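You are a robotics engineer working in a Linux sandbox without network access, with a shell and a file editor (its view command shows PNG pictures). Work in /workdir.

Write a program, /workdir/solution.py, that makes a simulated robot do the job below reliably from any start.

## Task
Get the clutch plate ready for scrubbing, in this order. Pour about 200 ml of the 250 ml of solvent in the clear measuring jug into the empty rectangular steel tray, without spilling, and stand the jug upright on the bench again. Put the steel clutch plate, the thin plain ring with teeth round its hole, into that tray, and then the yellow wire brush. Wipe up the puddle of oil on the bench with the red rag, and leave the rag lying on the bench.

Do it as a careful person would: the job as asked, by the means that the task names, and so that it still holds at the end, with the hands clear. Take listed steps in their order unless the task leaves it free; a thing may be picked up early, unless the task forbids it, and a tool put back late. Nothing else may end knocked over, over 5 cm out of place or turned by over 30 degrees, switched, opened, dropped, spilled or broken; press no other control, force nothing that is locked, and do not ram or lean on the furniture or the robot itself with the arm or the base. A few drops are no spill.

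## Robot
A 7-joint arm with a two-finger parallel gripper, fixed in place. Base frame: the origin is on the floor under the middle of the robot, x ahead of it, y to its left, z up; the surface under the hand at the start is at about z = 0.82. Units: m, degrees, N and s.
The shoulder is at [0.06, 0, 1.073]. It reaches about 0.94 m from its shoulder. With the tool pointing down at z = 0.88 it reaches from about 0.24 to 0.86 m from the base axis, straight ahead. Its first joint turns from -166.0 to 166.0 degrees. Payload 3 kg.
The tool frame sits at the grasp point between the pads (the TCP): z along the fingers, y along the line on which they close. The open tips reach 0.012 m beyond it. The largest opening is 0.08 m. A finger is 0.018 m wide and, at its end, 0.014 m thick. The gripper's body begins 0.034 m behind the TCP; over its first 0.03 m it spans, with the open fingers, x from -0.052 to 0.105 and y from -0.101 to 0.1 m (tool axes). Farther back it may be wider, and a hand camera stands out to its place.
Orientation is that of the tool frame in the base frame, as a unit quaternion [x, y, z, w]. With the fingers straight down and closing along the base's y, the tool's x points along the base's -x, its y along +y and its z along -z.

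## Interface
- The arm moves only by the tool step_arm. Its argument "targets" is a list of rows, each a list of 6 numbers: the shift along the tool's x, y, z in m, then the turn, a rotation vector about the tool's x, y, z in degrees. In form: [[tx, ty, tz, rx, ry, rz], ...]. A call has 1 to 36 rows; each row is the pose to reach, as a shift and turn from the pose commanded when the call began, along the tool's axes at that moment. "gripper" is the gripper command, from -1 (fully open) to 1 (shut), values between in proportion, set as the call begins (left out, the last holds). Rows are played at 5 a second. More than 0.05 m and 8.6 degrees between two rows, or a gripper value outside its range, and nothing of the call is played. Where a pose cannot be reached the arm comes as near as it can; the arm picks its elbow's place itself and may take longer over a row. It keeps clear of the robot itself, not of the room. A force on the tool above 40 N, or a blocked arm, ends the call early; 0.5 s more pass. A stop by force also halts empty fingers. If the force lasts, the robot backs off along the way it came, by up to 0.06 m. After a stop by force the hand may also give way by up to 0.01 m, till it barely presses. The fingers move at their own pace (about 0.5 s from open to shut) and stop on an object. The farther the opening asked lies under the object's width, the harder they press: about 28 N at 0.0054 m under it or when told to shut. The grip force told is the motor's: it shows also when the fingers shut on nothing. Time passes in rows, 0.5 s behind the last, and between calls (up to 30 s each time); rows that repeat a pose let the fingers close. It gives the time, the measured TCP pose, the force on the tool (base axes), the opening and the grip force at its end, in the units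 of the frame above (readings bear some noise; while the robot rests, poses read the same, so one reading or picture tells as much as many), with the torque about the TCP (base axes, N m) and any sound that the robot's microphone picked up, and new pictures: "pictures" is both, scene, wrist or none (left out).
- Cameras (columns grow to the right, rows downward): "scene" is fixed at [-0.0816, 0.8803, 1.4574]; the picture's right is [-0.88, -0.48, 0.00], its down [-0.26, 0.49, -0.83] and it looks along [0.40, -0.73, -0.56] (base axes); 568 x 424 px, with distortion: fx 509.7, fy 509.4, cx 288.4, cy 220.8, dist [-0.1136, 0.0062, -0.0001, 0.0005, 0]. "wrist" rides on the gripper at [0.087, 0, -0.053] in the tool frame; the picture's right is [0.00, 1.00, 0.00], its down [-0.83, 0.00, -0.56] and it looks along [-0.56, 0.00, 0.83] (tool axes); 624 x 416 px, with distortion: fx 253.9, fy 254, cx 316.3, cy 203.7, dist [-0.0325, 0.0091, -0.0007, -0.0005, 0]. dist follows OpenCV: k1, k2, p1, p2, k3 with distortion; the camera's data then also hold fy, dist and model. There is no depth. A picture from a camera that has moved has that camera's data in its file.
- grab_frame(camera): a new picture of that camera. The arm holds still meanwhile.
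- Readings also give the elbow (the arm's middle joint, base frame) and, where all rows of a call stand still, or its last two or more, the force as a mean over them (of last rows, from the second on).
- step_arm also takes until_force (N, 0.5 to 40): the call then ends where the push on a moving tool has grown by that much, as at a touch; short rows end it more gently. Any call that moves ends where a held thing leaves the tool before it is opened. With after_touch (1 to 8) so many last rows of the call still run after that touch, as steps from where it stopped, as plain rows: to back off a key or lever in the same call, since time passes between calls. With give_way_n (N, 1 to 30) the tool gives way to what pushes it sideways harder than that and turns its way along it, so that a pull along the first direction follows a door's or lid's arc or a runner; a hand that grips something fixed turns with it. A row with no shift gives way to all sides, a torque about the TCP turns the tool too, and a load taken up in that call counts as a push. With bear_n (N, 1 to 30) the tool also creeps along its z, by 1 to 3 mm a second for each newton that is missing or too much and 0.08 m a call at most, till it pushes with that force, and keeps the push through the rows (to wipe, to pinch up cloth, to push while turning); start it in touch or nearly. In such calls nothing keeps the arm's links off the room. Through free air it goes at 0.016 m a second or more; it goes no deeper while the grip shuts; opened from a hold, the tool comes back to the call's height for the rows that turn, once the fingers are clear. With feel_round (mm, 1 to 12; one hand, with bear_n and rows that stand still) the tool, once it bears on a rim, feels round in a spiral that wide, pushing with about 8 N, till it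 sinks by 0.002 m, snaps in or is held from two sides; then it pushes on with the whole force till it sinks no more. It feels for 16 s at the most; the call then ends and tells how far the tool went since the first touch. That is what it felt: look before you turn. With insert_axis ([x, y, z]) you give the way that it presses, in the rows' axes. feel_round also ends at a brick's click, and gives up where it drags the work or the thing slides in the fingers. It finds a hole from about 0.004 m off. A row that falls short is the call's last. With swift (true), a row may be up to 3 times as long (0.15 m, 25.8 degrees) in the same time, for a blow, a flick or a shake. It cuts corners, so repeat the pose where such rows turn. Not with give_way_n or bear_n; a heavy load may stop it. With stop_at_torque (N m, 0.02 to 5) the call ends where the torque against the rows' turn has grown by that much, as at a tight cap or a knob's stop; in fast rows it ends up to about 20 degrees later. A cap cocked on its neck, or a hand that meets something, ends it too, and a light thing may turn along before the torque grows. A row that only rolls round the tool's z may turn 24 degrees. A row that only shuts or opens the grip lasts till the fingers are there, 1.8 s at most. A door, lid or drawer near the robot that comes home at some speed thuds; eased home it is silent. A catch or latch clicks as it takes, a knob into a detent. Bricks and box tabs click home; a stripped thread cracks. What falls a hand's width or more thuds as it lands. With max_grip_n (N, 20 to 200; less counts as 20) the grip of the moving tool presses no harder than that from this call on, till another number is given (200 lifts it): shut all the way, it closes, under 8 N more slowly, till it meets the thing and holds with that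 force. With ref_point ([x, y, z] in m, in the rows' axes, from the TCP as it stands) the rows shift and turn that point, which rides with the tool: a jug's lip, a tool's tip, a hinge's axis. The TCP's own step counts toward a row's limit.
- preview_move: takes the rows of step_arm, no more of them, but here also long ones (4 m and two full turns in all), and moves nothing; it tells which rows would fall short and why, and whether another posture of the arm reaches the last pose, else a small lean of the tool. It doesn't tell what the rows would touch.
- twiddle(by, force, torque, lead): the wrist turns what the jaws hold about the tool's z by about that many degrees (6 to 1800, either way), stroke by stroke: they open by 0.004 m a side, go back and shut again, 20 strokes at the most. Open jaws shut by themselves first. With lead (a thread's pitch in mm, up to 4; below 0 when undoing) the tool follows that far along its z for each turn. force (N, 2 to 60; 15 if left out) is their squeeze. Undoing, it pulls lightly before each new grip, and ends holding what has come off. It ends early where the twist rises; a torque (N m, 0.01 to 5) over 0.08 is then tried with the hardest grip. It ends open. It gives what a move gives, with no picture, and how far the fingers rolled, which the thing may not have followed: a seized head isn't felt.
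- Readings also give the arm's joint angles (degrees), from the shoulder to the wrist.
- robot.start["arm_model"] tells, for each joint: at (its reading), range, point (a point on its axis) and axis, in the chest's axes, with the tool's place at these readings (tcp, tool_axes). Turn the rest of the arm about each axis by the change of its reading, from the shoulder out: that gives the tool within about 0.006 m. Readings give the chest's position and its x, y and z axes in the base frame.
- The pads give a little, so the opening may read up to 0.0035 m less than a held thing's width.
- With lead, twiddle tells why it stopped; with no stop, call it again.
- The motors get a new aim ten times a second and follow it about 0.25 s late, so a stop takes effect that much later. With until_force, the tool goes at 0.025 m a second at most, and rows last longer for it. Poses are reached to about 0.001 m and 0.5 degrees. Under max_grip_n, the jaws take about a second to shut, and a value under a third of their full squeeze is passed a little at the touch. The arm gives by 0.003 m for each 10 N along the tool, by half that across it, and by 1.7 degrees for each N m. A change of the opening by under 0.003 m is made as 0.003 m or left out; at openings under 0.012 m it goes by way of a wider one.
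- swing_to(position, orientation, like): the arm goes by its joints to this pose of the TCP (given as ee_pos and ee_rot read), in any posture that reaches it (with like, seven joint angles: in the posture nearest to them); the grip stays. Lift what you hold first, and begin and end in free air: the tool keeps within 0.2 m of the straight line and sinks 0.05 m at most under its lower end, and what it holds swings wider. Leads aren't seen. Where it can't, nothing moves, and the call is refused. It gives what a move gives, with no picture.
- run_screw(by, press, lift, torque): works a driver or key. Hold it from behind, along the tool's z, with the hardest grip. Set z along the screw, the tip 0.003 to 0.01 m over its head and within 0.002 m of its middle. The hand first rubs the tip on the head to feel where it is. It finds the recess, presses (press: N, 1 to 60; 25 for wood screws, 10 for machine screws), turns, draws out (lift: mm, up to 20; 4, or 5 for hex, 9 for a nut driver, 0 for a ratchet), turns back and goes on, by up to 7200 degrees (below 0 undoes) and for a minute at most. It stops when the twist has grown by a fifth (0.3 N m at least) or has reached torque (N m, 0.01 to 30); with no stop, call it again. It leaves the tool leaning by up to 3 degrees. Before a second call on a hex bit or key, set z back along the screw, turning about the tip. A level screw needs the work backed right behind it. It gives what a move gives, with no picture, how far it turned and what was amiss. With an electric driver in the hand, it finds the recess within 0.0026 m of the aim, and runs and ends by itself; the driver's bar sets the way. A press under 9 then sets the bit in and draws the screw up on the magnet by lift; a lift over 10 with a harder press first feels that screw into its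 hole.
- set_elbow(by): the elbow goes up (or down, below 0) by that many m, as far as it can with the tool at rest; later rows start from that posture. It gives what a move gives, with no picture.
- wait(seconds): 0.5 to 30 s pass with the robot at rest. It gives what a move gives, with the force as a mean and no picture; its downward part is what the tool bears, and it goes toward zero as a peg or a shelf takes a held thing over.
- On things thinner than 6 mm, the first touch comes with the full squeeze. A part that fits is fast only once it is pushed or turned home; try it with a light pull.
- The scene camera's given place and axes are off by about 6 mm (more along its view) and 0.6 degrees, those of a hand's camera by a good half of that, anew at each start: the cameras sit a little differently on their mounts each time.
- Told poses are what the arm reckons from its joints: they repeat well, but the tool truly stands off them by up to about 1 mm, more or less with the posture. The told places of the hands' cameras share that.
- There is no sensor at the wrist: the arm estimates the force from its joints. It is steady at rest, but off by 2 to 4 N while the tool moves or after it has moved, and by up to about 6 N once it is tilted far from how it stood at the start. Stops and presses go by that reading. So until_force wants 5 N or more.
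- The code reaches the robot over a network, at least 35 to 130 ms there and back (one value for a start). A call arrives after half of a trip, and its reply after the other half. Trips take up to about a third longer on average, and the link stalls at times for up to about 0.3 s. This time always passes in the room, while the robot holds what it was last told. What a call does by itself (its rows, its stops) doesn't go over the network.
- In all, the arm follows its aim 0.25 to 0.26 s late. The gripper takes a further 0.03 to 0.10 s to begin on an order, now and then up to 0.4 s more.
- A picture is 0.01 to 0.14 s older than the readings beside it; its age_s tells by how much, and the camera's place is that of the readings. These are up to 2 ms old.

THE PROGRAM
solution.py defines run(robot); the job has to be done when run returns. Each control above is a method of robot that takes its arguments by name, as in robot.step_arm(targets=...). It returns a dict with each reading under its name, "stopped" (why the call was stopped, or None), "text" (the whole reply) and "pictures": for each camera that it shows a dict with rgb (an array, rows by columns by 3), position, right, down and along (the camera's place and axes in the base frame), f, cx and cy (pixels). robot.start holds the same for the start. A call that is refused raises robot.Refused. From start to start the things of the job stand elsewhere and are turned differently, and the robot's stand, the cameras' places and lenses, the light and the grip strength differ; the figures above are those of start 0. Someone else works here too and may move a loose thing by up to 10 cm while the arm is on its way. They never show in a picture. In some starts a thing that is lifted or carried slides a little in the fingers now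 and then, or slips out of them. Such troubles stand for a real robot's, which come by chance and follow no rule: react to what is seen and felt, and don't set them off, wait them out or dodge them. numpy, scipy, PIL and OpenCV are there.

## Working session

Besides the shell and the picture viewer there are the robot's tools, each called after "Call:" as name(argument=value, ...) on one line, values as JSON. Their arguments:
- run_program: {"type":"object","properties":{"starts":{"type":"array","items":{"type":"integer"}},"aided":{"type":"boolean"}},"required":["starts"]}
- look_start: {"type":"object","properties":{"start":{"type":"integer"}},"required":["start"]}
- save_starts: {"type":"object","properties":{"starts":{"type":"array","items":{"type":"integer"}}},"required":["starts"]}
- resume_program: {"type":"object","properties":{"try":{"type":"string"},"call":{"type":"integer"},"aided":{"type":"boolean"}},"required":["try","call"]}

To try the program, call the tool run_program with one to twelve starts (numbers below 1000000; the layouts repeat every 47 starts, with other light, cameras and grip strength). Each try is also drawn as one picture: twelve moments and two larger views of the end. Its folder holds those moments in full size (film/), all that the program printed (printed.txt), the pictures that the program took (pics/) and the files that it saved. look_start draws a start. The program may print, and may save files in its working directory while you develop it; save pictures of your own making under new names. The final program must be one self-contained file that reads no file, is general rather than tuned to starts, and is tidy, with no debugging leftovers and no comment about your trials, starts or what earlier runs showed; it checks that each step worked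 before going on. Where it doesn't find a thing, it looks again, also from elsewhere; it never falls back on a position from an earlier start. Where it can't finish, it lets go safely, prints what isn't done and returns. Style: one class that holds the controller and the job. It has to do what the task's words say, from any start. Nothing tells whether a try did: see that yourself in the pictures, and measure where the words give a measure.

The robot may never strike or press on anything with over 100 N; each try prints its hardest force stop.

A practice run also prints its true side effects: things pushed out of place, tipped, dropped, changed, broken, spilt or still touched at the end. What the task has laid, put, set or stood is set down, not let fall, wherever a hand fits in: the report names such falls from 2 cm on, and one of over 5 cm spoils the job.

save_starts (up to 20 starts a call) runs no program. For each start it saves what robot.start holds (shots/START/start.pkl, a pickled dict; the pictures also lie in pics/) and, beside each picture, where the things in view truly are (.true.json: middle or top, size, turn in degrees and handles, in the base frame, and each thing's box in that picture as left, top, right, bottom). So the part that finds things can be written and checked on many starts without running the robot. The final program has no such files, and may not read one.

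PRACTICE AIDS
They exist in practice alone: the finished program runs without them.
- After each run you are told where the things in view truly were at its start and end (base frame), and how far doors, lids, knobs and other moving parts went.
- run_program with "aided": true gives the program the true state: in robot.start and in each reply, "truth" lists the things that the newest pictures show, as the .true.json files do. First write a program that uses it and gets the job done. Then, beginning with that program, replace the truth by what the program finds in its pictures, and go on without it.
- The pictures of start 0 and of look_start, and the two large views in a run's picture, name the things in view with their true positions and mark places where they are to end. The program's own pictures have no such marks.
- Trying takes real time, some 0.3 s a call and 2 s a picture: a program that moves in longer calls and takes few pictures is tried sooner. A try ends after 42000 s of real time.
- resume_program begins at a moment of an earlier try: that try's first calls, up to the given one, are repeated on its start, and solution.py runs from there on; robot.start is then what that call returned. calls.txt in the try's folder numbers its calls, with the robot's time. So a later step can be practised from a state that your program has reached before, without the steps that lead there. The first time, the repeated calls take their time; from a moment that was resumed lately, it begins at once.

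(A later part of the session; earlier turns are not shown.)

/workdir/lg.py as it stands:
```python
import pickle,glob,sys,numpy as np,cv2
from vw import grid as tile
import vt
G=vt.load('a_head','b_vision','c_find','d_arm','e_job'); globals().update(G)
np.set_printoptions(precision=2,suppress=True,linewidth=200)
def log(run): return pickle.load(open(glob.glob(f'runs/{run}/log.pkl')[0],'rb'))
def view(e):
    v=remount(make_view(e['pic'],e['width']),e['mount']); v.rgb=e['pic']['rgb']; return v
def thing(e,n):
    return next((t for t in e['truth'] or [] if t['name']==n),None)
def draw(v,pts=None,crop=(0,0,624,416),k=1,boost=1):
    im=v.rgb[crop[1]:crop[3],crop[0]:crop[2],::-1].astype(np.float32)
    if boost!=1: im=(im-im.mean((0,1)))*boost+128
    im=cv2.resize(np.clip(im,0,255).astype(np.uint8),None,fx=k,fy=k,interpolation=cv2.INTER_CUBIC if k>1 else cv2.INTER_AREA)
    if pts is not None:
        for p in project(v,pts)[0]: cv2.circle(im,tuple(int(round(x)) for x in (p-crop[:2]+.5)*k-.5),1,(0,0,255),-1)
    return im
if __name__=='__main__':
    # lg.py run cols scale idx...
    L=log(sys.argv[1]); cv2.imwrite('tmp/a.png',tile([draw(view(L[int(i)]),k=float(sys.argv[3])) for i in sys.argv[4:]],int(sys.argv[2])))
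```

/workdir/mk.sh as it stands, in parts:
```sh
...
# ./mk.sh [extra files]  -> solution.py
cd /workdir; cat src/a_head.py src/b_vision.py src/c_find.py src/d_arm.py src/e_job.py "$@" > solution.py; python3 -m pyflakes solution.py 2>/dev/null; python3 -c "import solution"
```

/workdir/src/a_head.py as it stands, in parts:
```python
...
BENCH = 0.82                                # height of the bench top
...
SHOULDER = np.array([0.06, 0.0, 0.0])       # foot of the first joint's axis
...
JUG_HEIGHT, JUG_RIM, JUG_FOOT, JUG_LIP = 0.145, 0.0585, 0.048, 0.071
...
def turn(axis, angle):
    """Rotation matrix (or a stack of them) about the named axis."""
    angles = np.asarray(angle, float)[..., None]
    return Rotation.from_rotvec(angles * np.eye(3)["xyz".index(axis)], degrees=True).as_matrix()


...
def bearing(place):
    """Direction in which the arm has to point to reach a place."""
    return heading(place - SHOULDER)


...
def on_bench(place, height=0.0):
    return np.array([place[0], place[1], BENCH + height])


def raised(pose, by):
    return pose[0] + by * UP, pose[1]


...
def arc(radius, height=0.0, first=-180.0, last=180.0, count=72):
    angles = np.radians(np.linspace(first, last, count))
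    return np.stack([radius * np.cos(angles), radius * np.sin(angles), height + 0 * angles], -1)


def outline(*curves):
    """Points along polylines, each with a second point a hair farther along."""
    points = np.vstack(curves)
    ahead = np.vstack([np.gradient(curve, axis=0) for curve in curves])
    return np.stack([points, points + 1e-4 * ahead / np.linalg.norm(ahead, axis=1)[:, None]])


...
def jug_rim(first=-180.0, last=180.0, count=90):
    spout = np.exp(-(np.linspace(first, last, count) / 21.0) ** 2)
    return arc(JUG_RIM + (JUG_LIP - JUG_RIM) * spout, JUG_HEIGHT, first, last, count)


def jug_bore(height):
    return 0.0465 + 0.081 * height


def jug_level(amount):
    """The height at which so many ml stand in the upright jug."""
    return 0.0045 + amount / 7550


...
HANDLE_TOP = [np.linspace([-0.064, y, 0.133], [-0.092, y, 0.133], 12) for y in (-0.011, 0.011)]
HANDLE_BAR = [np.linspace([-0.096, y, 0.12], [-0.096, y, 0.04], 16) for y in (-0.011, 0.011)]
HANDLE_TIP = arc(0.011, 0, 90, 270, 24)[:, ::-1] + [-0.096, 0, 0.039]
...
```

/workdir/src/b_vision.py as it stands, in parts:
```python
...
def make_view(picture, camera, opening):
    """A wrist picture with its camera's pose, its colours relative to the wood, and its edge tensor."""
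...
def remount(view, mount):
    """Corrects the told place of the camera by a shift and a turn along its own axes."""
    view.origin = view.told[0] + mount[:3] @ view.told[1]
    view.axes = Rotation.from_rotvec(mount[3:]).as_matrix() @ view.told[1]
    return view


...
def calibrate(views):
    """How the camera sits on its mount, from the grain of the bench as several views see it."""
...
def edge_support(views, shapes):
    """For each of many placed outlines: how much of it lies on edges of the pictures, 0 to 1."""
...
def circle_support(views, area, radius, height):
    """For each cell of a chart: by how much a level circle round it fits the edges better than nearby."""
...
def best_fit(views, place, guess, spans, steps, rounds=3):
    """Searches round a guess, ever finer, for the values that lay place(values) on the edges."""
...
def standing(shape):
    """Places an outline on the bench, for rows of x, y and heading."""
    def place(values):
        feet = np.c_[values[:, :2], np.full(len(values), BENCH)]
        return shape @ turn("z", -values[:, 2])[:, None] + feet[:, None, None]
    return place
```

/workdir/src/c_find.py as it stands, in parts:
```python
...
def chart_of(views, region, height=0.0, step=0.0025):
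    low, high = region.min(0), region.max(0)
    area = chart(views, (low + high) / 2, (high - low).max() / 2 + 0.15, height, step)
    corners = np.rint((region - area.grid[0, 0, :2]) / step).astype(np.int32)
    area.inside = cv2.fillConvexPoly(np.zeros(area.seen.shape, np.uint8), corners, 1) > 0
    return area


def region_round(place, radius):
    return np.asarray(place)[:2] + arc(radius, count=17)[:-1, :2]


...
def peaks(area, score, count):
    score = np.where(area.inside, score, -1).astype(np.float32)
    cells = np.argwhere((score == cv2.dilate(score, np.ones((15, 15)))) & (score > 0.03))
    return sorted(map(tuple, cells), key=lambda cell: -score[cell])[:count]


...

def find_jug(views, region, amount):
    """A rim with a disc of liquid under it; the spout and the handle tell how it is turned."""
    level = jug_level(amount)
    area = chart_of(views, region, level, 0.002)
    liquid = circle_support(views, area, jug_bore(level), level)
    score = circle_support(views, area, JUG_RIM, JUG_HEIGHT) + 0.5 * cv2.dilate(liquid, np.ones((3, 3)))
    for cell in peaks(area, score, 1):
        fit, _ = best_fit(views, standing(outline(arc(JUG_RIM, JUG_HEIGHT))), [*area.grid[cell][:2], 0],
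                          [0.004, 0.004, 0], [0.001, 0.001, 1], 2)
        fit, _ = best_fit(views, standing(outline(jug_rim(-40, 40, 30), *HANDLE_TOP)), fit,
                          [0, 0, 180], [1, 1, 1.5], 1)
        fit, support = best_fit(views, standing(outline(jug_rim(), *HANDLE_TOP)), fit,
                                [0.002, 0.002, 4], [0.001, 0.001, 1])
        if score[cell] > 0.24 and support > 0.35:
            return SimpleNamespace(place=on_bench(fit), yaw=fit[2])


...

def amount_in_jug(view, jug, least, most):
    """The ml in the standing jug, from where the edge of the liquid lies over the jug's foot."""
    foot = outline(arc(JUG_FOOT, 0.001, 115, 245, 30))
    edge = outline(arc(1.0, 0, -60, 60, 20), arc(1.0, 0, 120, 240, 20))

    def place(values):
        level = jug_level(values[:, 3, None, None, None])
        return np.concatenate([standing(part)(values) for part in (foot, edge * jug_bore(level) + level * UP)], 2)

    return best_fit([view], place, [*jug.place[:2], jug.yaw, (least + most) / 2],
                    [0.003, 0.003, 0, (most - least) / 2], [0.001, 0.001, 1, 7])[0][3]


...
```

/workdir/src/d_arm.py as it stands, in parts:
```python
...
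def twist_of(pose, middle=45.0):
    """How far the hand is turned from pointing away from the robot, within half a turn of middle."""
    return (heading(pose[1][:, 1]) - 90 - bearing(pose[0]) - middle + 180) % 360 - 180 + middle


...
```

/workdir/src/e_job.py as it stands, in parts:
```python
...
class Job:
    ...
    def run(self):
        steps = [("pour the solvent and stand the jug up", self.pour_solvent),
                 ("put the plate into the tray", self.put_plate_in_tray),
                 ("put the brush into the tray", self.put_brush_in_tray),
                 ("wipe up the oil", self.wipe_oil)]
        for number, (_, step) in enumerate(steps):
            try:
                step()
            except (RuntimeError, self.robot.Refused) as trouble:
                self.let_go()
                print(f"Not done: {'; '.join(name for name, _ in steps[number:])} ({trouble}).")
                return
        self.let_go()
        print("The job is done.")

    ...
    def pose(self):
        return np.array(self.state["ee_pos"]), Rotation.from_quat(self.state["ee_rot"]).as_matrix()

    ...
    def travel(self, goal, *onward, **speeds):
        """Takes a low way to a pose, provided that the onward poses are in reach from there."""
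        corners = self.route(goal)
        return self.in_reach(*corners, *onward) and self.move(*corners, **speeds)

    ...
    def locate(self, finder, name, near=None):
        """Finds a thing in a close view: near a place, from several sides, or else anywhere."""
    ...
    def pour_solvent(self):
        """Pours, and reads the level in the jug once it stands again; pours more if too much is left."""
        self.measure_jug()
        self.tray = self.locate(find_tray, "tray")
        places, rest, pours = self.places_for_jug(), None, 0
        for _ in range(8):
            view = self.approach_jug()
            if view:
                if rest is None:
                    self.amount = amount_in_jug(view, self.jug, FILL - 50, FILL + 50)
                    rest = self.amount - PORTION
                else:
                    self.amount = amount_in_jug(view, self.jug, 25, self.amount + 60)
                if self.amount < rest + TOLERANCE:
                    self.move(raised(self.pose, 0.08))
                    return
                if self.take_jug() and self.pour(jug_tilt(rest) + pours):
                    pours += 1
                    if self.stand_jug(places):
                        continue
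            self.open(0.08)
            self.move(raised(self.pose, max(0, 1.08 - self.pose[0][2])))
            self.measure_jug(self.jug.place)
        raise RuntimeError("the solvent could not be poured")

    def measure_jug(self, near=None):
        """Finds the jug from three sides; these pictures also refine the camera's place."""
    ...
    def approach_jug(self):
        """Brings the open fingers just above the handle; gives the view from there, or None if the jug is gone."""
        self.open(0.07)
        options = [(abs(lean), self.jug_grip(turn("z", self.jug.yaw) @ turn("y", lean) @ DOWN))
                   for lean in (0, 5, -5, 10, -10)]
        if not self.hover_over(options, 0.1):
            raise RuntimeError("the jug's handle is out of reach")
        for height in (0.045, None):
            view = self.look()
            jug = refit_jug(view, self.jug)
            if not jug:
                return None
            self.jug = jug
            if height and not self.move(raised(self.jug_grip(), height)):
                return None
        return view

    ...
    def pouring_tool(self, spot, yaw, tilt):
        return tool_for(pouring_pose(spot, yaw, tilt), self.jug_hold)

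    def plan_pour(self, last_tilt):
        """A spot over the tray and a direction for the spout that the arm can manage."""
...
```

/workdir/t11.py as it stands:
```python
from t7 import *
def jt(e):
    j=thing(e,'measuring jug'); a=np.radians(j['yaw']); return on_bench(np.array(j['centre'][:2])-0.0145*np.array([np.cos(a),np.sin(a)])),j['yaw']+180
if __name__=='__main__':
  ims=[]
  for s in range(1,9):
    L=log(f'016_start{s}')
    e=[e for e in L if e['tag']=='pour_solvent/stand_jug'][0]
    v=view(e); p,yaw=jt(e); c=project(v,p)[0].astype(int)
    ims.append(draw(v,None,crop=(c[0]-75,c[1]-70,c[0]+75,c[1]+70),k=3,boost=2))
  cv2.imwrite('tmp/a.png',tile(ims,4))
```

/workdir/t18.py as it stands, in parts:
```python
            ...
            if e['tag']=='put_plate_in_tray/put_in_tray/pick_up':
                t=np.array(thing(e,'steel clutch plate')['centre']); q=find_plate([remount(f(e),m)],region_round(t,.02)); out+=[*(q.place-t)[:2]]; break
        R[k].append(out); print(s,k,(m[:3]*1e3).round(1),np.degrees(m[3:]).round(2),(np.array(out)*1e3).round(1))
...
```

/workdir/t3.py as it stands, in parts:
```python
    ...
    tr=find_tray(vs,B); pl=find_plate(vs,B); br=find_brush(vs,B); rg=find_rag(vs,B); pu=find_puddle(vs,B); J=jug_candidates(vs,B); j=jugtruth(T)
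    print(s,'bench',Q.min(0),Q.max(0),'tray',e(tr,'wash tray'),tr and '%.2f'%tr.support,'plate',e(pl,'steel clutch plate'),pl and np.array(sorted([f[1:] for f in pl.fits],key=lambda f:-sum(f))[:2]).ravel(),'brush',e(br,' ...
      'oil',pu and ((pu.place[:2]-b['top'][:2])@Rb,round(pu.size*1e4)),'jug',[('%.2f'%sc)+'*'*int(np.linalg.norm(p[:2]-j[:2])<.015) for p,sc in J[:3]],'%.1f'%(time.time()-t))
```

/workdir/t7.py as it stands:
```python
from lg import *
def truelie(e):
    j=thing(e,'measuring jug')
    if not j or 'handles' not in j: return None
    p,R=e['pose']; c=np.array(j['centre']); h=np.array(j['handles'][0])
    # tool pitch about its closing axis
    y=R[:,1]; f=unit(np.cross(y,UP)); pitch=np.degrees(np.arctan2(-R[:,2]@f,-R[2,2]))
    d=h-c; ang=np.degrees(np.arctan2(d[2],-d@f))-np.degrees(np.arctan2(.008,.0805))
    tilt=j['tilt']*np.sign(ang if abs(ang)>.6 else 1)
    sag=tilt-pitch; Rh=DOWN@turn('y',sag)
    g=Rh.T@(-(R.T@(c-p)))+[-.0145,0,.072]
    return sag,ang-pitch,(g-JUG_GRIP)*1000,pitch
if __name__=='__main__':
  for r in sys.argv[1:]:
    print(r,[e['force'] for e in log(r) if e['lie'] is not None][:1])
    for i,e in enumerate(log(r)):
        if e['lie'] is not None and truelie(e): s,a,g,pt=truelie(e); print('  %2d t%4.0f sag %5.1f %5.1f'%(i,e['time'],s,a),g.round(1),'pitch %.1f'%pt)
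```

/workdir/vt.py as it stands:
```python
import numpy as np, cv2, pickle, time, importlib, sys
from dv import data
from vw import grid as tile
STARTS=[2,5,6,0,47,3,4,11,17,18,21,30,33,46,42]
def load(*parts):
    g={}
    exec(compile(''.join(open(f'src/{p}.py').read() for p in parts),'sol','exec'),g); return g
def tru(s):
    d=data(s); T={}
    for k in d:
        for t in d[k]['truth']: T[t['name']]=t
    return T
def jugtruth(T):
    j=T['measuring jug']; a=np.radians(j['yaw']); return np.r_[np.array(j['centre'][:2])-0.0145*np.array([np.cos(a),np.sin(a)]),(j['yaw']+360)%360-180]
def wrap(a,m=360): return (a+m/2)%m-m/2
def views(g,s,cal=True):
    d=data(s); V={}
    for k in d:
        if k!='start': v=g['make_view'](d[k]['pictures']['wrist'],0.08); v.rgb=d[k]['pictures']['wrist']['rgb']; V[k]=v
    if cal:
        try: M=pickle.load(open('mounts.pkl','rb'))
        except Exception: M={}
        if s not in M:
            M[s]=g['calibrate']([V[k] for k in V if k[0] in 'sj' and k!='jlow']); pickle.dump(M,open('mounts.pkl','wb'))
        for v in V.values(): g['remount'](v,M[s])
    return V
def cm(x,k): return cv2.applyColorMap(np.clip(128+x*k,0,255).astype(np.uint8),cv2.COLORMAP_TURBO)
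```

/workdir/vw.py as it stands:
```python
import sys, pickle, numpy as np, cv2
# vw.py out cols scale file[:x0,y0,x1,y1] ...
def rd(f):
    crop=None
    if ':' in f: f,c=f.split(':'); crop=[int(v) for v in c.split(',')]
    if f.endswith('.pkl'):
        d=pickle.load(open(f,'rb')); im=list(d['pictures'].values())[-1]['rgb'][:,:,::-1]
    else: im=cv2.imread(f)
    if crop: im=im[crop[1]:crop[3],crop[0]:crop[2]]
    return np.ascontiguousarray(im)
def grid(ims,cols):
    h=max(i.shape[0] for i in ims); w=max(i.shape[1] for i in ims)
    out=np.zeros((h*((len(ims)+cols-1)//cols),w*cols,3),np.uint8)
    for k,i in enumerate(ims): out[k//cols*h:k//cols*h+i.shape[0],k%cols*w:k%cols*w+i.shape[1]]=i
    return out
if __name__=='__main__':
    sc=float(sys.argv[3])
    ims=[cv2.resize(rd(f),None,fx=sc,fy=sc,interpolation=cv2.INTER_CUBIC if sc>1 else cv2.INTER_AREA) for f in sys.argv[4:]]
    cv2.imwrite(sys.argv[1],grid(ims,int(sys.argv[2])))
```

```bash
cd /workdir && cat > src/z_dev.py <<'E'


# ---- development hooks (not part of the final program)
import pickle, sys, traceback
class Dev(Job):
    def __init__(s, robot):
        super().__init__(robot); s.log=[]; s.ev=[]; s.sum=[]; real=robot; outer=s
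        class R:
            def __getattr__(q,n): return getattr(real,n)
            def grab_frame(q,**k): outer.last=real.grab_frame(**k); return outer.last
        s.robot=R()
    def say(s,*a): s.ev.append('%5.0f '%s.state['time_s']+' '.join(str(np.round(x,3).tolist()) if isinstance(x,(np.ndarray,float)) else str(x) for x in a))
    def who(s): return '/'.join(f.name for f in traceback.extract_stack()[:-2] if f.name not in ('run','<module>','<genexpr>','<listcomp>','<lambda>') and hasattr(Job,f.name))
    def look(s):
        v=super().look(); d=s.last
        s.log.append(dict(tag=s.who(),pic=d['pictures']['wrist'],truth=d.get('truth'),pose=s.pose,camera=(v.told[0],v.told[1].T),width=s.state['width'],mount=s.mount.copy(),hold=s.jug_hold,jug=s.jug and SimpleNamespace(**vars(s.jug)),tray=s.tray,time=s.state['time_s'],force=s.state['grasp_force'],joints=s.state['joint angles']))
        s.say('look',len(s.log)-1,s.who())
        return v
    def move(s,*c,**k):
        ok=super().move(*c,**k); st=s.state['stopped'] or ''
        if not ok and not ('until_force' in k and 'as was aske' in st): s.say('  move-fail',s.who(),s.pose[0],c[-1][0],'w',s.state['width'],st[:70])
        return ok
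    def in_reach(s,*c):
        ok=super().in_reach(*c)
        if not ok: s.say('  short',s.who(),c[-1][0],round(twist_of(c[-1])),s.state['joint angles'])
        return ok
    def shut(s,**k):
        super().shut(**k); s.say('shut',s.who(),s.pose[0],round(twist_of(s.pose)),'w',s.state['width'],s.state['grasp_force'],'j3',s.state['joint angles'][2])
    def open(s,o):
        if s.load is not None: s.say('open',s.pose[0],round(twist_of(s.pose)),'w',s.state['width'])
        super().open(o)
    def take_jug(s):
        s.say('AMOUNT',float(s.amount)); return super().take_jug()
    def pour_solvent(s):
        super().pour_solvent(); s.say('AMOUNT',float(s.amount))
    def check_jug(s):
        ok=super().check_jug()
        if ok:
            R=s.pose[1]@s.jug_hold[1]; tr=[t['tilt'] for t in (s.log[-1]['truth'] or []) if t['name']=='measuring jug']
            s.say('  sag %.1f'%np.degrees(np.arcsin(s.jug_hold[1][2,0])),'tilt %.1f'%np.degrees(np.arccos(R[2,2])),'true',tr)
        else: s.say('  JUG LOST')
        return ok
def run(robot):
    j=Dev(robot)
    try: j.run()
    finally:
        pickle.dump(j.log,open('log.pkl','wb')); open('events.txt','w').write('\n'.join(j.ev)+'\n')
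E
cat > src/z_dump.py <<'E'
class Dump(Dev):
    def run(s):
        super().run()
        try:
            s.approach_jug(); s.take_jug(); spot=on_bench(s.jug.place); yaw=bearing(spot)+100
            s.travel(s.pouring_tool(spot,yaw,40)); s.move(s.pouring_tool(spot,yaw,100),spin=15); s.robot.wait(seconds=5); s.say('dumped',s.pose[1][2,2])
        except Exception as e: print('dump failed',e)
Dev=Dump
E
python3 - <<'E'
s=open('/workdir/lg.py').read()
s=s.replace("v=remount(make_view(e['pic'],e['width']),e['mount'])","cam=e.get('camera') or (e['pose'][0]+e['pose'][1]@[.0866,0,-.0534],e['pose'][1]@Rotation.from_euler('zxy',[90,0,-34.24],degrees=True).as_matrix())\n    v=remount(make_view(e['pic'],cam,e['width']),e['mount'])")
open('/workdir/lg.py','w').write(s)
E
cat > sm.py <<'E'
# sm.py runNNN : one-line summaries from events.txt / log.pkl
import glob,sys,re,pickle,numpy as np
for d in sorted(glob.glob(f'runs/{sys.argv[1]}*'),key=lambda d:int(d.split('start')[1].split('_')[0])):
    try: ev=open(d+'/events.txt').read().splitlines()
    except Exception: print(d,'no events'); continue
    am=[round(float(l.split()[-1])) for l in ev if 'AMOUNT' in l]
    tl=[l.split() for l in ev if ' sag ' in l]; top=max(tl,key=lambda w:float(w[4])) if tl else None
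    odd=[re.sub(r'\S*/','',' '.join(l.split()[:3]))+(' LOST' if 'left the tool' in l else '') for l in ev if 'move-fail' in l or 'JUG LOST' in l]
    L=pickle.load(open(d+'/log.pkl','rb')); moved=[]; first={}; touched=set()
    sh={k:min([float(l.split()[0]) for l in ev if ' shut ' in l and k in l],default=1e9) for k in ('take_jug','put_plate','put_brush','wipe_oil')}
    names={'measuring jug':sh['take_jug'],'steel clutch plate':sh['put_plate'],'yellow wire brush':sh['put_brush'],'red rag':sh['wipe_oil']}
    for i,e in enumerate(L):
        for t in e['truth'] or []:
            n=t['name']
            if (n in names or 'tray' in n) and e['time']<names.get(n,1e9):
                c=np.array(t['centre'])
                if n in first and np.linalg.norm(c-first[n])>.006: moved.append('%s %dmm @%d'%(n.split()[-1],np.linalg.norm(c-first[n])*1e3,i))
                first[n]=c
    print(d[5:],'t',ev[-1].split()[0],'looks',len(L),'ml',am,'top',top and ' '.join(top[2:3]+top[4:]),'shuts',sum(' shut ' in l for l in ev),'short',sum(' short ' in l for l in ev),*odd,*moved,'|',open(d+'/printed.txt').read().strip()[-120:].replace('The job is done.','ok'))
E
cat > t21.py <<'E'
from t11 import *
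for s in range(1,9):
    L=log(f'016_start{s}'); m=calibrate([view(e) for e in L[:8]]); out=[]
    for e in L:
        if e['tag'] in ('pour_solvent/take_jug','pour_solvent/stand_jug','take_jug') and thing(e,'measuring jug'):
            v=remount(view(e),m); p,yaw=jt(e); j=SimpleNamespace(place=p+[.002,-.002,0],yaw=yaw+2)
            shape = outline(jug_rim(), HANDLE_TIP, *HANDLE_TOP, *HANDLE_BAR, arc(JUG_FOOT, 0.001, 110, 250, 30))
            f,sup=best_fit([v], standing(shape), [*j.place[:2], j.yaw], [0.006, 0.006, 5], [0.001, 0.001, 1])
            off=max(best_fit([v], standing(shape), [*(p+turn('z',a)@[d,0,0])[:2], j.yaw], [0.006, 0.006, 5], [0.001, 0.001, 1],1)[1] for a in (0,90,180) for d in (.02,.05))
            j=SimpleNamespace(place=on_bench(f),yaw=f[2])
            out.append('%s %.1f s%d/%d %dml'%(((f[:2]-p[:2])@turn('z',yaw)[:2,:2]*1000).round(1),(f[2]-yaw+180)%360-180,sup*100,off*100,amount_in_jug(v,j,25,310)))
    print(s,*out[:5],sep=' | ')
E
python3 t21.py
```

```text
1 | [ 0.8 -0.9] -0.4 s52/30 243ml | [1.2 0.4] 0.1 s50/28 245ml | [1.4 1.3] 0.3 s57/38 81ml | [ 1.4 -0.3] -0.7 s55/35 73ml | [1.9 0.5] -0.3 s57/38 89ml
2 | [ 1.6 -0. ] -0.4 s67/38 253ml | [2.5 0. ] -0.3 s65/40 250ml | [3.1 2. ] 0.3 s64/44 116ml | [ 1.3 -0.1] -1.1 s63/39 108ml | [2.7 1. ] -0.7 s62/46 115ml
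3 | [-0.2 -0.3] -0.3 s55/36 253ml | [1.  0.4] 0.0 s59/45 240ml | [1.4 1.5] 1.1 s60/43 104ml | [-0.3 -1.4] -0.7 s57/34 81ml | [1.1 0.9] 0.8 s59/43 102ml
4 | [ 1.9 -0.7] -0.1 s64/35 249ml | [ 2.9 -0.5] 0.0 s65/39 247ml | [ 2.  -0.6] -0.9 s57/44 77ml | [1.9 0.4] -0.3 s53/36 74ml | [3.  0.8] 0.2 s57/46 81ml
5 | [-1.5 -1.3] -1.2 s48/30 250ml | [ 0.9 -1.7] -1.6 s44/37 235ml | [1.5 0.6] -0.2 s45/28 88ml | [-0.2 -0.6] -0.7 s45/27 46ml | [0.6 0.8] 0.0 s44/27 42ml
6 | [1.6 0.4] 0.3 s63/36 252ml | [ 1.4 -0.5] -0.3 s63/39 249ml | [2.1 1.3] 0.4 s60/39 125ml | [ 0.7 -0.8] -0.4 s60/38 116ml | [2.4 0.7] 0.1 s59/44 124ml
7 | [2.  0.2] -0.2 s67/41 249ml | [1.7 0.8] 0.2 s65/42 247ml | [1.6 2.5] 1.1 s61/43 42ml | [ 0.6 -1.1] -0.9 s60/34 18ml | [2.4 1.3] 0.6 s58/41 46ml
8 | [1.8 2.4] 0.1 s51/30 267ml | [1.7 2.6] 0.2 s52/30 253ml | [2.  1.7] 0.9 s52/36 95ml | [1.8 1.2] 0.9 s50/32 48ml | [2.8 1.2] 0.9 s51/37 100ml
```

```bash
cd /workdir && cat > t22.py <<'E'
from t11 import *
shape = outline(jug_rim(), HANDLE_TIP, *HANDLE_TOP, *HANDLE_BAR, arc(JUG_FOOT, 0.001, 110, 250, 30))
def crit(v,p,yaw):
    f,sup=best_fit([v], standing(shape), [*p[:2], yaw], [0.006, 0.006, 5], [0.001, 0.001, 1],2)
    around=f+np.c_[arc(.005,count=13)[:-1,:2],np.zeros(12)]
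    out=[sup,sup/edge_support([v],standing(shape)(around)).mean()]
    parts=[outline(jug_rim()),outline(HANDLE_TIP),outline(arc(JUG_FOOT, 0.001, 110, 250, 30))]
    out+=[edge_support([v],standing(s)(f[None]))[0]/edge_support([v],standing(s)(around)).mean() for s in parts]
    return out
T=[];F=[]
for s in range(1,9):
    L=log(f'016_start{s}'); m=calibrate([view(e) for e in L[:8]])
    for e in [e for e in L if e['tag'] in ('pour_solvent/take_jug','pour_solvent/stand_jug','take_jug') and thing(e,'measuring jug')][:5]:
        v=remount(view(e),m); p,yaw=jt(e)
        T.append(crit(v,p+[.002,-.002,0],yaw+2))
        F+=[crit(v,p+turn('z',yaw+a)@[d,0,0],yaw) for a in (0,70,180) for d in (.015,.03,.06)]
print(np.percentile(T,[0,5,50],0)); print(np.percentile(F,[100,98,90,50],0))
E
python3 t22.py
```

```text
[[0.44 1.39 1.16 1.68 1.05]
 [0.45 1.44 1.26 1.86 1.1 ]
 [0.58 1.66 1.41 2.14 1.27]]
[[0.59 1.89 1.89 2.64 1.75]
 [0.53 1.6  1.6  2.38 1.56]
 [0.48 1.51 1.44 1.96 1.35]
 [0.28 1.32 1.17 1.37 1.08]]
```

```bash
cd /workdir && cat > t23.py <<'E'
from t11 import *
import time
for s in range(1,9):
    L=log(f'016_start{s}'); m=calibrate([view(e) for e in L[:8]]); out=[]
    for k,e in enumerate([e for e in L if e['tag'] in ('pour_solvent/take_jug','pour_solvent/stand_jug','take_jug') and thing(e,'measuring jug')][:5]):
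        v=remount(view(e),m); p,yaw=jt(e); level=jug_level(250 if k<2 else 70)
        area = chart_of([v], region_round(p,.13), level, 0.002)
        liquid = circle_support([v], area, jug_bore(level), level); rim=circle_support([v], area, JUG_RIM, JUG_HEIGHT)
        score = rim + 0.5 * cv2.dilate(liquid, np.ones((3, 3)))
        c=peaks(area,score,2)
        out.append('%.0fmm %d(%d,%d)/%d'%(np.linalg.norm(area.grid[c[0]][:2]-p[:2])*1e3,score[c[0]]*100,rim[c[0]]*100,liquid[c[0]]*100,score[c[1]]*100))
    print(s,*out,sep=' | ')
E
python3 t23.py
```

```text
1 | 2mm 42(26,31)/15 | 2mm 32(16,30)/14 | 2mm 30(17,22)/15 | 2mm 39(24,26)/15 | 3mm 26(11,27)/16
2 | 2mm 45(31,27)/23 | 2mm 29(13,30)/17 | 2mm 34(20,18)/14 | 3mm 42(28,24)/16 | 4mm 27(15,19)/18
3 | 2mm 40(24,29)/22 | 2mm 29(14,30)/18 | 2mm 27(18,13)/16 | 2mm 39(25,22)/19 | 3mm 26(16,12)/15
4 | 3mm 45(32,22)/18 | 4mm 37(23,22)/21 | 2mm 26(13,24)/18 | 0mm 37(24,20)/23 | 2mm 23(9,19)/16
5 | 2mm 36(21,27)/21 | 2mm 22(9,26)/13 | 3mm 28(15,23)/13 | 0mm 36(21,28)/16 | 0mm 34(20,28)/19
6 | 2mm 44(31,25)/15 | 2mm 36(20,29)/17 | 3mm 33(22,13)/19 | 0mm 38(26,18)/22 | 2mm 27(15,13)/16
7 | 3mm 45(31,26)/19 | 0mm 32(17,30)/17 | 3mm 50(33,25)/17 | 0mm 45(29,33)/22 | 3mm 33(16,29)/17
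8 | 4mm 34(21,19)/20 | 4mm 22(8,26)/16 | 2mm 20(8,20)/17 | 2mm 37(22,27)/21 | 4mm 21(8,25)/16
```

```bash
cd /workdir && cat > ed.py <<'E'
def sub(path, old, new):
    s=open(path).read(); assert s.count(old)==1,(path,old[:60],s.count(old)); open(path,'w').write(s.replace(old,new))
def cut(path, first, last, new):
    s=open(path).read(); i=s.index(first); j=s.index(last,i) if last else len(s); open(path,'w').write(s[:i]+new+s[j:])
A,B,C,D,J='src/a_head.py','src/b_vision.py','src/c_find.py','src/d_arm.py','src/e_job.py'
E
python3 - <<'E'
from ed import *
cut(C,'def find_jug(','def amount_in_jug','''def spot_jug(views, region, amount):
    """The place that looks most like a rim with a disc of liquid under it, and how much so."""
    level = jug_level(amount)
    area = chart_of(views, region, level, 0.002)
    liquid = circle_support(views, area, jug_bore(level), level)
    score = circle_support(views, area, JUG_RIM, JUG_HEIGHT) + 0.5 * cv2.dilate(liquid, np.ones((3, 3)))
    cell = np.unravel_index(np.where(area.inside, score, -1).argmax(), score.shape)
    return on_bench(area.grid[cell]), score[cell]


def find_jug(views, region, amount):
    """The spout and the handle tell how the jug is turned."""
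    place, score = spot_jug(views, region, amount)
    fit, _ = best_fit(views, standing(outline(arc(JUG_RIM, JUG_HEIGHT))), [*place[:2], 0],
                      [0.004, 0.004, 0], [0.001, 0.001, 1], 2)
    fit, _ = best_fit(views, standing(outline(jug_rim(-40, 40, 30), *HANDLE_TOP)), fit, [0, 0, 180], [1, 1, 1.5], 1)
    fit, support = best_fit(views, standing(outline(jug_rim(), *HANDLE_TOP)), fit, [0.002, 0.002, 4], [0.001, 0.001, 1])
    if score > 0.24 and support > 0.35:
        return SimpleNamespace(place=on_bench(fit), yaw=fit[2])


def refit_jug(view, jug, amount):
    """The standing jug once more, seen from behind its handle; None if it has been moved."""
    place, _ = spot_jug([view], region_round(jug.place, 0.13), amount)
    shape = outline(jug_rim(), HANDLE_TIP, *HANDLE_TOP, *HANDLE_BAR, arc(JUG_FOOT, 0.001, 110, 250, 30))
    fit, _ = best_fit([view], standing(shape), [*place[:2], jug.yaw], [0.005, 0.005, 10], [0.001, 0.001, 1])
    if np.linalg.norm(place - jug.place) < 0.012 and abs(fit[2] - jug.yaw) < 9:
        return SimpleNamespace(place=on_bench(fit), yaw=fit[2])


''')
sub(J,'refit_jug(view, self.jug)','refit_jug(view, self.jug, self.amount)')
E
cat > src/z_fill.py <<'E'
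class Fill(Dev):
    def run(s):
        s.measure_jug(); s.tray=s.locate(find_tray,'tray')
        for _ in range(3):
            v=s.approach_jug()
            if v: break
            s.say('MOVED'); s.move(raised(s.pose,.08)); s.measure_jug(s.jug.place)
        s.amount=amount_in_jug(v,s.jug,200,300)
        if not s.take_jug(): print('not taken'); return
        print('read %.0f'%s.amount,s.plan_pour(77.7)[1]-bearing(s.tray.place))
        spot=on_bench(s.jug.place); spot=SHOULDER+turn('z',bearing(spot))@[.5,0,BENCH]; yaw=bearing(spot)+100
        s.travel(s.pouring_tool(spot,yaw,40),speed=.12,spin=25); s.check_jug(); s.move(s.pouring_tool(spot,yaw,105),spin=20); s.robot.wait(seconds=4)
Dev=Fill
E
./mk.sh src/z_dev.py src/z_fill.py
```

```text
(no output)
```

Call:
run_program(starts=[17,19,22,25,26,37,41,30,39,51], aided=true)

```text
start 17: the program ran to its end; ended at 98 s after 68 calls; force stops 0; side effects: jug tipped; spilled 249 ml or g; jug is still touched; something was spilt; picture: runs/017_start17/film.png
truly, at the start (base frame, m): measuring jug middle [0.171, 0.449, 0.892], turned 131.0 degrees; wash tray middle [0.622, 0.325, 0.847], turned 135.0 degrees; workbench top top [0.628, 0.373, 0.82], turned -45.0 degrees; steel clutch plate middle [0.763, -0.087, 0.821], turned -18.0 degrees; yellow wire brush middle [0.511, 0.452, 0.826], turned -129.0 degrees; red rag middle [0.842, 0.177, 0.823], its own corners [[0.868, 0.014, 0.821], [0.998, 0.192, 0.821], [0.813, 0.338, 0.821], [0.677, 0.157, 0.821]], 99% lying open; friction disc middle [0.415, 0.544, 0.828], turned 71.0 degrees; friction disc middle [0.414, 0.545, 0.825], turned 58.0 degrees; friction disc middle [0.412, 0.547, 0.822], turned 45.0 degrees
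truly, at the end (base frame, m): measuring jug middle [0.241, 0.477, 0.998], turned 175.0 degrees; wash tray middle [0.622, 0.325, 0.847], turned 135.0 degrees; workbench top top [0.628, 0.373, 0.82], turned -45.0 degrees; steel clutch plate middle [0.763, -0.087, 0.821], turned -18.0 degrees; yellow wire brush middle [0.511, 0.452, 0.826], turned -129.0 degrees; red rag middle [0.842, 0.177, 0.823], its own corners [[0.868, 0.014, 0.821], [0.998, 0.192, 0.821], [0.813, 0.338, 0.821], [0.677, 0.157, 0.821]], 99% lying open; friction disc middle [0.415, 0.544, 0.828], turned 71.0 degrees; friction disc middle [0.414, 0.545, 0.825], turned 58.0 degrees; friction disc middle [0.412, 0.547, 0.822], turned 45.0 degrees; cross screwdriver middle [0.119, 0.854, 0.835], turned 48.0 degrees
read 241 80.0

start 19: the program ran to its end; ended at 100 s after 67 calls; force stops 0; side effects: jug tipped; spilled 249 ml or g; jug is still touched; something was spilt; picture: runs/017_start19/film.png
truly, at the start (base frame, m): measuring jug middle [0.163, 0.318, 0.892], turned 141.0 degrees; wash tray middle [0.552, 0.325, 0.847], turned 135.0 degrees; workbench top top [0.557, 0.373, 0.82], turned -45.0 degrees; steel clutch plate middle [0.571, -0.069, 0.821], turned 151.0 degrees; yellow wire brush middle [0.377, 0.226, 0.826], turned -116.0 degrees; red rag middle [0.771, 0.177, 0.823], its own corners [[0.798, 0.014, 0.821], [0.927, 0.192, 0.821], [0.743, 0.338, 0.821], [0.606, 0.157, 0.821]], 99% lying open; friction disc middle [0.344, 0.544, 0.828], turned 71.0 degrees; friction disc middle [0.343, 0.545, 0.825], turned 58.0 degrees; friction disc middle [0.342, 0.547, 0.822], turned 45.0 degrees; clutch basket middle [0.448, 0.667, 0.84], turned 45.0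 degrees
truly, at the end (base frame, m): measuring jug middle [0.285, 0.457, 0.999], turned 163.0 degrees; wash tray middle [0.552, 0.325, 0.847], turned 135.0 degrees; workbench top top [0.557, 0.373, 0.82], turned -45.0 degrees; steel clutch plate middle [0.571, -0.069, 0.821], turned 151.0 degrees; yellow wire brush middle [0.377, 0.226, 0.826], turned -116.0 degrees; red rag middle [0.771, 0.177, 0.823], its own corners [[0.798, 0.014, 0.821], [0.927, 0.192, 0.821], [0.743, 0.338, 0.821], [0.606, 0.157, 0.821]], 99% lying open; friction disc middle [0.344, 0.544, 0.828], turned 71.0 degrees; friction disc middle [0.343, 0.545, 0.825], turned 58.0 degrees; friction disc middle [0.342, 0.547, 0.822], turned 45.0 degrees; clutch basket middle [0.448, 0.667, 0.84], turned 45.0 degrees
read 245 99.99999999999999

start 22: the program ran to its end; ended at 94 s after 64 calls; force stops 0; side effects: jug tipped; spilled 249 ml or g; jug is still touched; something was spilt; picture: runs/017_start22/film.png
truly, at the start (base frame, m): measuring jug middle [0.17, 0.501, 0.892], turned 104.0 degrees; wash tray middle [0.622, 0.325, 0.847], turned 135.0 degrees; workbench top top [0.628, 0.373, 0.82], turned -45.0 degrees; steel clutch plate middle [0.641, 0.018, 0.821], turned 41.0 degrees; yellow wire brush middle [0.333, 0.238, 0.826], turned 105.0 degrees; red rag middle [0.842, 0.177, 0.823], its own corners [[0.868, 0.014, 0.821], [0.998, 0.192, 0.821], [0.813, 0.338, 0.821], [0.677, 0.157, 0.821]], 99% lying open
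truly, at the end (base frame, m): measuring jug middle [0.224, 0.484, 0.997], turned 174.0 degrees; wash tray middle [0.622, 0.325, 0.847], turned 135.0 degrees; workbench top top [0.628, 0.373, 0.82], turned -45.0 degrees; steel clutch plate middle [0.641, 0.018, 0.821], turned 41.0 degrees; yellow wire brush middle [0.333, 0.238, 0.826], turned 105.0 degrees; red rag middle [0.842, 0.177, 0.823], its own corners [[0.868, 0.014, 0.821], [0.998, 0.192, 0.821], [0.813, 0.338, 0.821], [0.677, 0.157, 0.821]], 99% lying open; friction disc middle [0.415, 0.544, 0.828], turned 71.0 degrees; friction disc middle [0.414, 0.545, 0.825], turned 58.0 degrees; friction disc middle [0.412, 0.547, 0.822], turned 45.0 degrees; cross screwdriver middle [0.119, 0.854, 0.835], turned 48.0 degrees
truly, parts that move: degreaser spray trigger turns from 0 (shut) to 20 (open) degrees: -0 at the start, -0 to -0 on the way, -0 at the end
read 244 100.0

start 25: the program ran to its end; ended at 94 s after 64 calls; force stops 0; side effects: jug tipped; spilled 249 ml or g; jug is still touched; something was spilt; picture: runs/017_start25/film.png
truly, at the start (base frame, m): measuring jug middle [0.125, 0.481, 0.892], turned 122.0 degrees; wash tray middle [0.552, 0.325, 0.847], turned 135.0 degrees; workbench top top [0.557, 0.373, 0.82], turned -45.0 degrees; steel clutch plate middle [0.542, -0.091, 0.821], turned -60.0 degrees; yellow wire brush middle [0.277, 0.182, 0.826], turned -38.0 degrees; red rag middle [0.771, 0.177, 0.823], its own corners [[0.798, 0.014, 0.821], [0.927, 0.192, 0.821], [0.743, 0.338, 0.821], [0.606, 0.158, 0.821]], 99% lying open
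truly, at the end (base frame, m): measuring jug middle [0.185, 0.497, 0.998], turned -176.0 degrees; wash tray middle [0.552, 0.325, 0.847], turned 135.0 degrees; workbench top top [0.557, 0.373, 0.82], turned -45.0 degrees; steel clutch plate middle [0.542, -0.091, 0.821], turned -60.0 degrees; yellow wire brush middle [0.277, 0.182, 0.826], turned -38.0 degrees; red rag middle [0.771, 0.177, 0.823], its own corners [[0.798, 0.014, 0.821], [0.927, 0.192, 0.821], [0.743, 0.338, 0.821], [0.606, 0.158, 0.821]], 99% lying open; friction disc middle [0.344, 0.544, 0.828], turned 71.0 degrees; friction disc middle [0.343, 0.545, 0.825], turned 58.0 degrees; friction disc middle [0.342, 0.547, 0.822], turned 45.0 degrees; clutch basket middle [0.448, 0.667, 0.84], turned 45.0 degrees
truly, parts that move: degreaser spray trigger turns from 0 (shut) to 20 (open) degrees: -0 at the start, -0 to -0 on the way, -0 at the end
read 250 100.0

start 26: the program ran to its end; ended at 94 s after 64 calls; force stops 0; side effects: jug tipped; spilled 249 ml or g; jug is still touched; something was spilt; picture: runs/017_start26/film.png
truly, at the start (base frame, m): measuring jug middle [0.226, 0.317, 0.892], turned 130.0 degrees; wash tray middle [0.587, 0.219, 0.847], turned 135.0 degrees; workbench top top [0.593, 0.267, 0.82], turned -45.0 degrees; steel clutch plate middle [0.667, -0.21, 0.821], turned -74.0 degrees; yellow wire brush middle [0.385, 0.104, 0.826], turned -142.0 degrees; red rag middle [0.806, 0.071, 0.823], its own corners [[0.833, -0.092, 0.821], [0.963, 0.086, 0.821], [0.778, 0.231, 0.821], [0.642, 0.051, 0.821]], 99% lying open; friction disc middle [0.38, 0.438, 0.828], turned 71.0 degrees; friction disc middle [0.378, 0.439, 0.825], turned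 58.0 degrees; friction disc middle [0.377, 0.44, 0.822], turned 45.0 degrees; clutch hub middle [0.67, 0.345, 0.837], turned 45.0 degrees; clutch basket middle [0.483, 0.561, 0.84], turned 45.0 degrees
truly, at the end (base frame, m): measuring jug middle [0.357, 0.417, 0.998], turned 159.0 degrees; wash tray middle [0.587, 0.219, 0.847], turned 135.0 degrees; workbench top top [0.593, 0.267, 0.82], turned -45.0 degrees; steel clutch plate middle [0.667, -0.21, 0.821], turned -74.0 degrees; yellow wire brush middle [0.385, 0.104, 0.826], turned -142.0 degrees; red rag middle [0.806, 0.071, 0.823], its own corners [[0.833, -0.092, 0.821], [0.963, 0.086, 0.821], [0.778, 0.231, 0.821], [0.642, 0.051, 0.821]], 99% lying open; friction disc middle [0.38, 0.438, 0.828], turned 71.0 degrees; friction disc middle [0.378, 0.439, 0.825], turned 58.0 degrees; friction disc middle [0.377, 0.44, 0.822], turned 45.0 degrees; clutch basket middle [0.483, 0.561, 0.84], turned 45.0 degrees; degreaser spray trigger middle [0.564, 0.72, 1.0], turned to -0.0 degrees (shut 0.0, open 20.0); degreaser spray middle [0.586, 0.698, 0.932], turned -45.0 degrees; clutch bolt middle [0.646, 0.54, 0.828], turned 33.0 degrees; sanding block middle [0.458, 0.769, 0.835], turned 125.0 degrees; cross screwdriver middle [0.084, 0.748, 0.835], turned 48.0 degrees; clutch bolt middle [0.667, 0.518, 0.828], turned 53.0 degrees
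truly, parts that move: degreaser spray trigger turns from 0 (shut) to 20 (open) degrees: -0 at the start, -0 to -0 on the way, -0 at the end
read 244 100.0

start 37: the program ran to its end; ended at 91 s after 67 calls; force stops 0; side effects: jug tipped; spilled 249 ml or g; jug is still touched; something was spilt; picture: runs/017_start37/film.png
truly, at the start (base frame, m): measuring jug middle [0.208, 0.424, 0.892], turned 118.0 degrees; wash tray middle [0.587, 0.29, 0.847], turned 135.0 degrees; workbench top top [0.593, 0.338, 0.82], turned -45.0 degrees; steel clutch plate middle [0.571, -0.119, 0.821], turned 132.0 degrees; yellow wire brush middle [0.336, 0.164, 0.826], turned -172.0 degrees; red rag middle [0.806, 0.142, 0.823], its own corners [[0.833, -0.022, 0.821], [0.963, 0.157, 0.821], [0.778, 0.302, 0.821], [0.642, 0.122, 0.821]], 99% lying open
truly, at the end (base frame, m): measuring jug middle [0.286, 0.457, 0.996], turned 163.0 degrees; wash tray middle [0.587, 0.29, 0.847], turned 135.0 degrees; steel clutch plate middle [0.571, -0.119, 0.821], turned 132.0 degrees; yellow wire brush middle [0.336, 0.164, 0.826], turned -172.0 degrees; red rag middle [0.806, 0.142, 0.823], its own corners [[0.833, -0.022, 0.821], [0.963, 0.157, 0.821], [0.778, 0.302, 0.821], [0.642, 0.122, 0.821]], 99% lying open; friction disc middle [0.38, 0.508, 0.828], turned 71.0 degrees; friction disc middle [0.378, 0.51, 0.825], turned 58.0 degrees; friction disc middle [0.377, 0.511, 0.822], turned 45.0 degrees; clutch basket middle [0.483, 0.631, 0.84], turned 45.0 degrees
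read 248 100.0

start 41: the program ran to its end; ended at 102 s after 63 calls; force stops 0; side effects: jug tipped; spilled 249 ml or g; jug is still touched; something was spilt; picture: runs/017_start41/film.png
truly, at the start (base frame, m): measuring jug middle [0.378, 0.085, 0.892], turned 71.0 degrees; wash tray middle [0.57, -0.26, 0.847], turned 90.0 degrees; workbench top top [0.608, -0.23, 0.82], turned -90.0 degrees; steel clutch plate middle [0.323, -0.472, 0.821], turned 46.0 degrees; yellow wire brush middle [0.305, -0.211, 0.826], turned -168.0 degrees; red rag middle [0.62, -0.52, 0.823], its own corners [[0.524, -0.654, 0.821], [0.741, -0.62, 0.821], [0.714, -0.386, 0.821], [0.49, -0.417, 0.821]], 99% lying open
truly, at the end (base frame, m): measuring jug middle [0.568, 0.064, 0.997], turned 113.0 degrees; wash tray middle [0.57, -0.26, 0.847], turned 90.0 degrees; workbench top top [0.608, -0.23, 0.82], turned -90.0 degrees; steel clutch plate middle [0.323, -0.472, 0.821], turned 46.0 degrees; yellow wire brush middle [0.305, -0.211, 0.826], turned -168.0 degrees; red rag middle [0.62, -0.52, 0.823], its own corners [[0.524, -0.654, 0.821], [0.741, -0.62, 0.821], [0.714, -0.386, 0.821], [0.49, -0.417, 0.821]], 99% lying open; friction disc middle [0.578, 0.041, 0.828], turned 26.0 degrees; friction disc middle [0.578, 0.043, 0.825], turned 13.0 degrees; friction disc middle [0.578, 0.045, 0.822], turned 0.0 degrees; clutch basket middle [0.738, 0.055, 0.84], turned 0.0 degrees; degreaser spray trigger middle [0.908, 0.111, 1.0], turned to -0.0 degrees (shut 0.0, open 20.0); degreaser spray middle [0.908, 0.08, 0.932], turned -90.0 degrees; sanding block middle [0.868, 0.22, 0.835], turned 80.0 degrees; clutch bolt middle [0.839, -0.075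, 0.828], turned -12.0 degrees; clutch bolt middle [0.839, -0.105, 0.828], turned 8.0 degrees; bolt dish middle [0.858, -0.09, 0.834], turned 0.0 degrees
truly, parts that move: degreaser spray trigger turns from 0 (shut) to 20 (open) degrees: -0 at the start, -0 to -0 on the way, -0 at the end
read 243 80.0

start 30: the program ran to its end; ended at 95 s after 64 calls; force stops 0; side effects: jug tipped; spilled 249 ml or g; jug is still touched; something was spilt; picture: runs/017_start30/film.png
truly, at the start (base frame, m): measuring jug middle [0.26, 0.208, 0.892], turned 155.0 degrees; wash tray middle [0.587, 0.29, 0.847], turned 135.0 degrees; workbench top top [0.593, 0.338, 0.82], turned -45.0 degrees; steel clutch plate middle [0.437, 0.018, 0.821], turned -69.0 degrees; yellow wire brush middle [0.345, 0.31, 0.826], turned 128.0 degrees; red rag middle [0.806, 0.142, 0.823], its own corners [[0.833, -0.022, 0.821], [0.963, 0.157, 0.821], [0.778, 0.302, 0.821], [0.642, 0.122, 0.821]], 99% lying open; friction disc middle [0.38, 0.508, 0.828], turned 71.0 degrees; friction disc middle [0.378, 0.51, 0.825], turned 58.0 degrees; friction disc middle [0.377, 0.511, 0.822], turned 45.0 degrees; clutch hub middle [0.67, 0.416, 0.837], turned 45.0 degrees
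truly, at the end (base frame, m): measuring jug middle [0.466, 0.311, 0.998], turned 146.0 degrees; wash tray middle [0.587, 0.29, 0.847], turned 135.0 degrees; workbench top top [0.593, 0.338, 0.82], turned -45.0 degrees; steel clutch plate middle [0.437, 0.018, 0.821], turned -69.0 degrees; yellow wire brush middle [0.345, 0.31, 0.826], turned 128.0 degrees; red rag middle [0.806, 0.142, 0.823], its own corners [[0.833, -0.022, 0.821], [0.963, 0.157, 0.821], [0.778, 0.302, 0.821], [0.642, 0.122, 0.821]], 99% lying open; friction disc middle [0.38, 0.508, 0.828], turned 71.0 degrees; friction disc middle [0.378, 0.51, 0.825], turned 58.0 degrees; friction disc middle [0.377, 0.511, 0.822], turned 45.0 degrees; clutch hub middle [0.67, 0.416, 0.837], turned 45.0 degrees; clutch basket middle [0.483, 0.631, 0.84], turned 45.0 degrees; clutch bolt middle [0.667, 0.589, 0.828], turned 53.0 degrees; clutch bolt middle [0.646, 0.611, 0.828], turned 33.0 degrees; bolt dish middle [0.67, 0.614, 0.834], turned 45.0 degrees; clutch spring middle [0.741, 0.536, 0.835], turned 45.0 degrees; clutch bolt middle [0.672, 0.636, 0.828], turned 43.0 degrees
read 243 100.00000000000001

start 39: the program ran to its end; ended at 112 s after 85 calls; force stops 0; side effects: jug tipped; spilled 249 ml or g; jug is still touched; something was spilt; picture: runs/017_start39/film.png
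truly, at the start (base frame, m): measuring jug middle [0.227, 0.473, 0.892], turned -50.0 degrees; wash tray middle [0.587, 0.431, 0.847], turned 135.0 degrees; workbench top top [0.593, 0.479, 0.82], turned -45.0 degrees; steel clutch plate middle [0.426, 0.188, 0.821], turned 167.0 degrees; yellow wire brush middle [0.304, 0.303, 0.826], turned -93.0 degrees; red rag middle [0.806, 0.283, 0.823], its own corners [[0.833, 0.12, 0.821], [0.963, 0.298, 0.821], [0.778, 0.444, 0.821], [0.642, 0.264, 0.821]], 99% lying open
truly, at the end (base frame, m): measuring jug middle [0.26, 0.471, 0.998], turned 172.0 degrees; wash tray middle [0.587, 0.431, 0.847], turned 135.0 degrees; workbench top top [0.593, 0.479, 0.82], turned -45.0 degrees; steel clutch plate middle [0.426, 0.188, 0.821], turned 167.0 degrees; yellow wire brush middle [0.304, 0.303, 0.826], turned -93.0 degrees; red rag middle [0.806, 0.283, 0.823], its own corners [[0.833, 0.12, 0.821], [0.963, 0.298, 0.821], [0.778, 0.444, 0.821], [0.642, 0.264, 0.821]], 99% lying open; friction disc middle [0.38, 0.65, 0.828], turned 71.0 degrees; friction disc middle [0.378, 0.651, 0.825], turned 58.0 degrees; friction disc middle [0.377, 0.653, 0.822], turned 45.0 degrees
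read 247 100.0

start 51: the program ran to its end; ended at 101 s after 80 calls; force stops 0; side effects: jug tipped; spilled 228 ml or g; jug is still touched; something was spilt; picture: runs/017_start51/film.png
truly, at the start (base frame, m): measuring jug middle [0.078, 0.507, 0.892], turned 145.0 degrees; wash tray middle [0.516, 0.431, 0.847], turned 135.0 degrees; workbench top top [0.522, 0.479, 0.82], turned -45.0 degrees; steel clutch plate middle [0.629, 0.043, 0.821], turned -178.0 degrees; yellow wire brush middle [0.29, 0.332, 0.826], turned 132.0 degrees; red rag middle [0.735, 0.283, 0.823], its own corners [[0.762, 0.12, 0.821], [0.892, 0.298, 0.821], [0.707, 0.444, 0.821], [0.571, 0.264, 0.821]], 99% lying open
truly, at the end (base frame, m): measuring jug middle [0.086, 0.487, 0.968], turned -48.0 degrees; wash tray middle [0.516, 0.431, 0.847], turned 135.0 degrees; workbench top top [0.522, 0.479, 0.82], turned -45.0 degrees; steel clutch plate middle [0.629, 0.043, 0.821], turned -178.0 degrees; yellow wire brush middle [0.29, 0.332, 0.826], turned 132.0 degrees; red rag middle [0.735, 0.283, 0.823], its own corners [[0.762, 0.12, 0.821], [0.892, 0.298, 0.821], [0.707, 0.444, 0.821], [0.571, 0.264, 0.821]], 99% lying open; friction disc middle [0.309, 0.65, 0.828], turned 71.0 degrees; friction disc middle [0.308, 0.651, 0.825], turned 58.0 degrees; friction disc middle [0.306, 0.653, 0.822], turned 45.0 degrees
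read 249 -90.0
```

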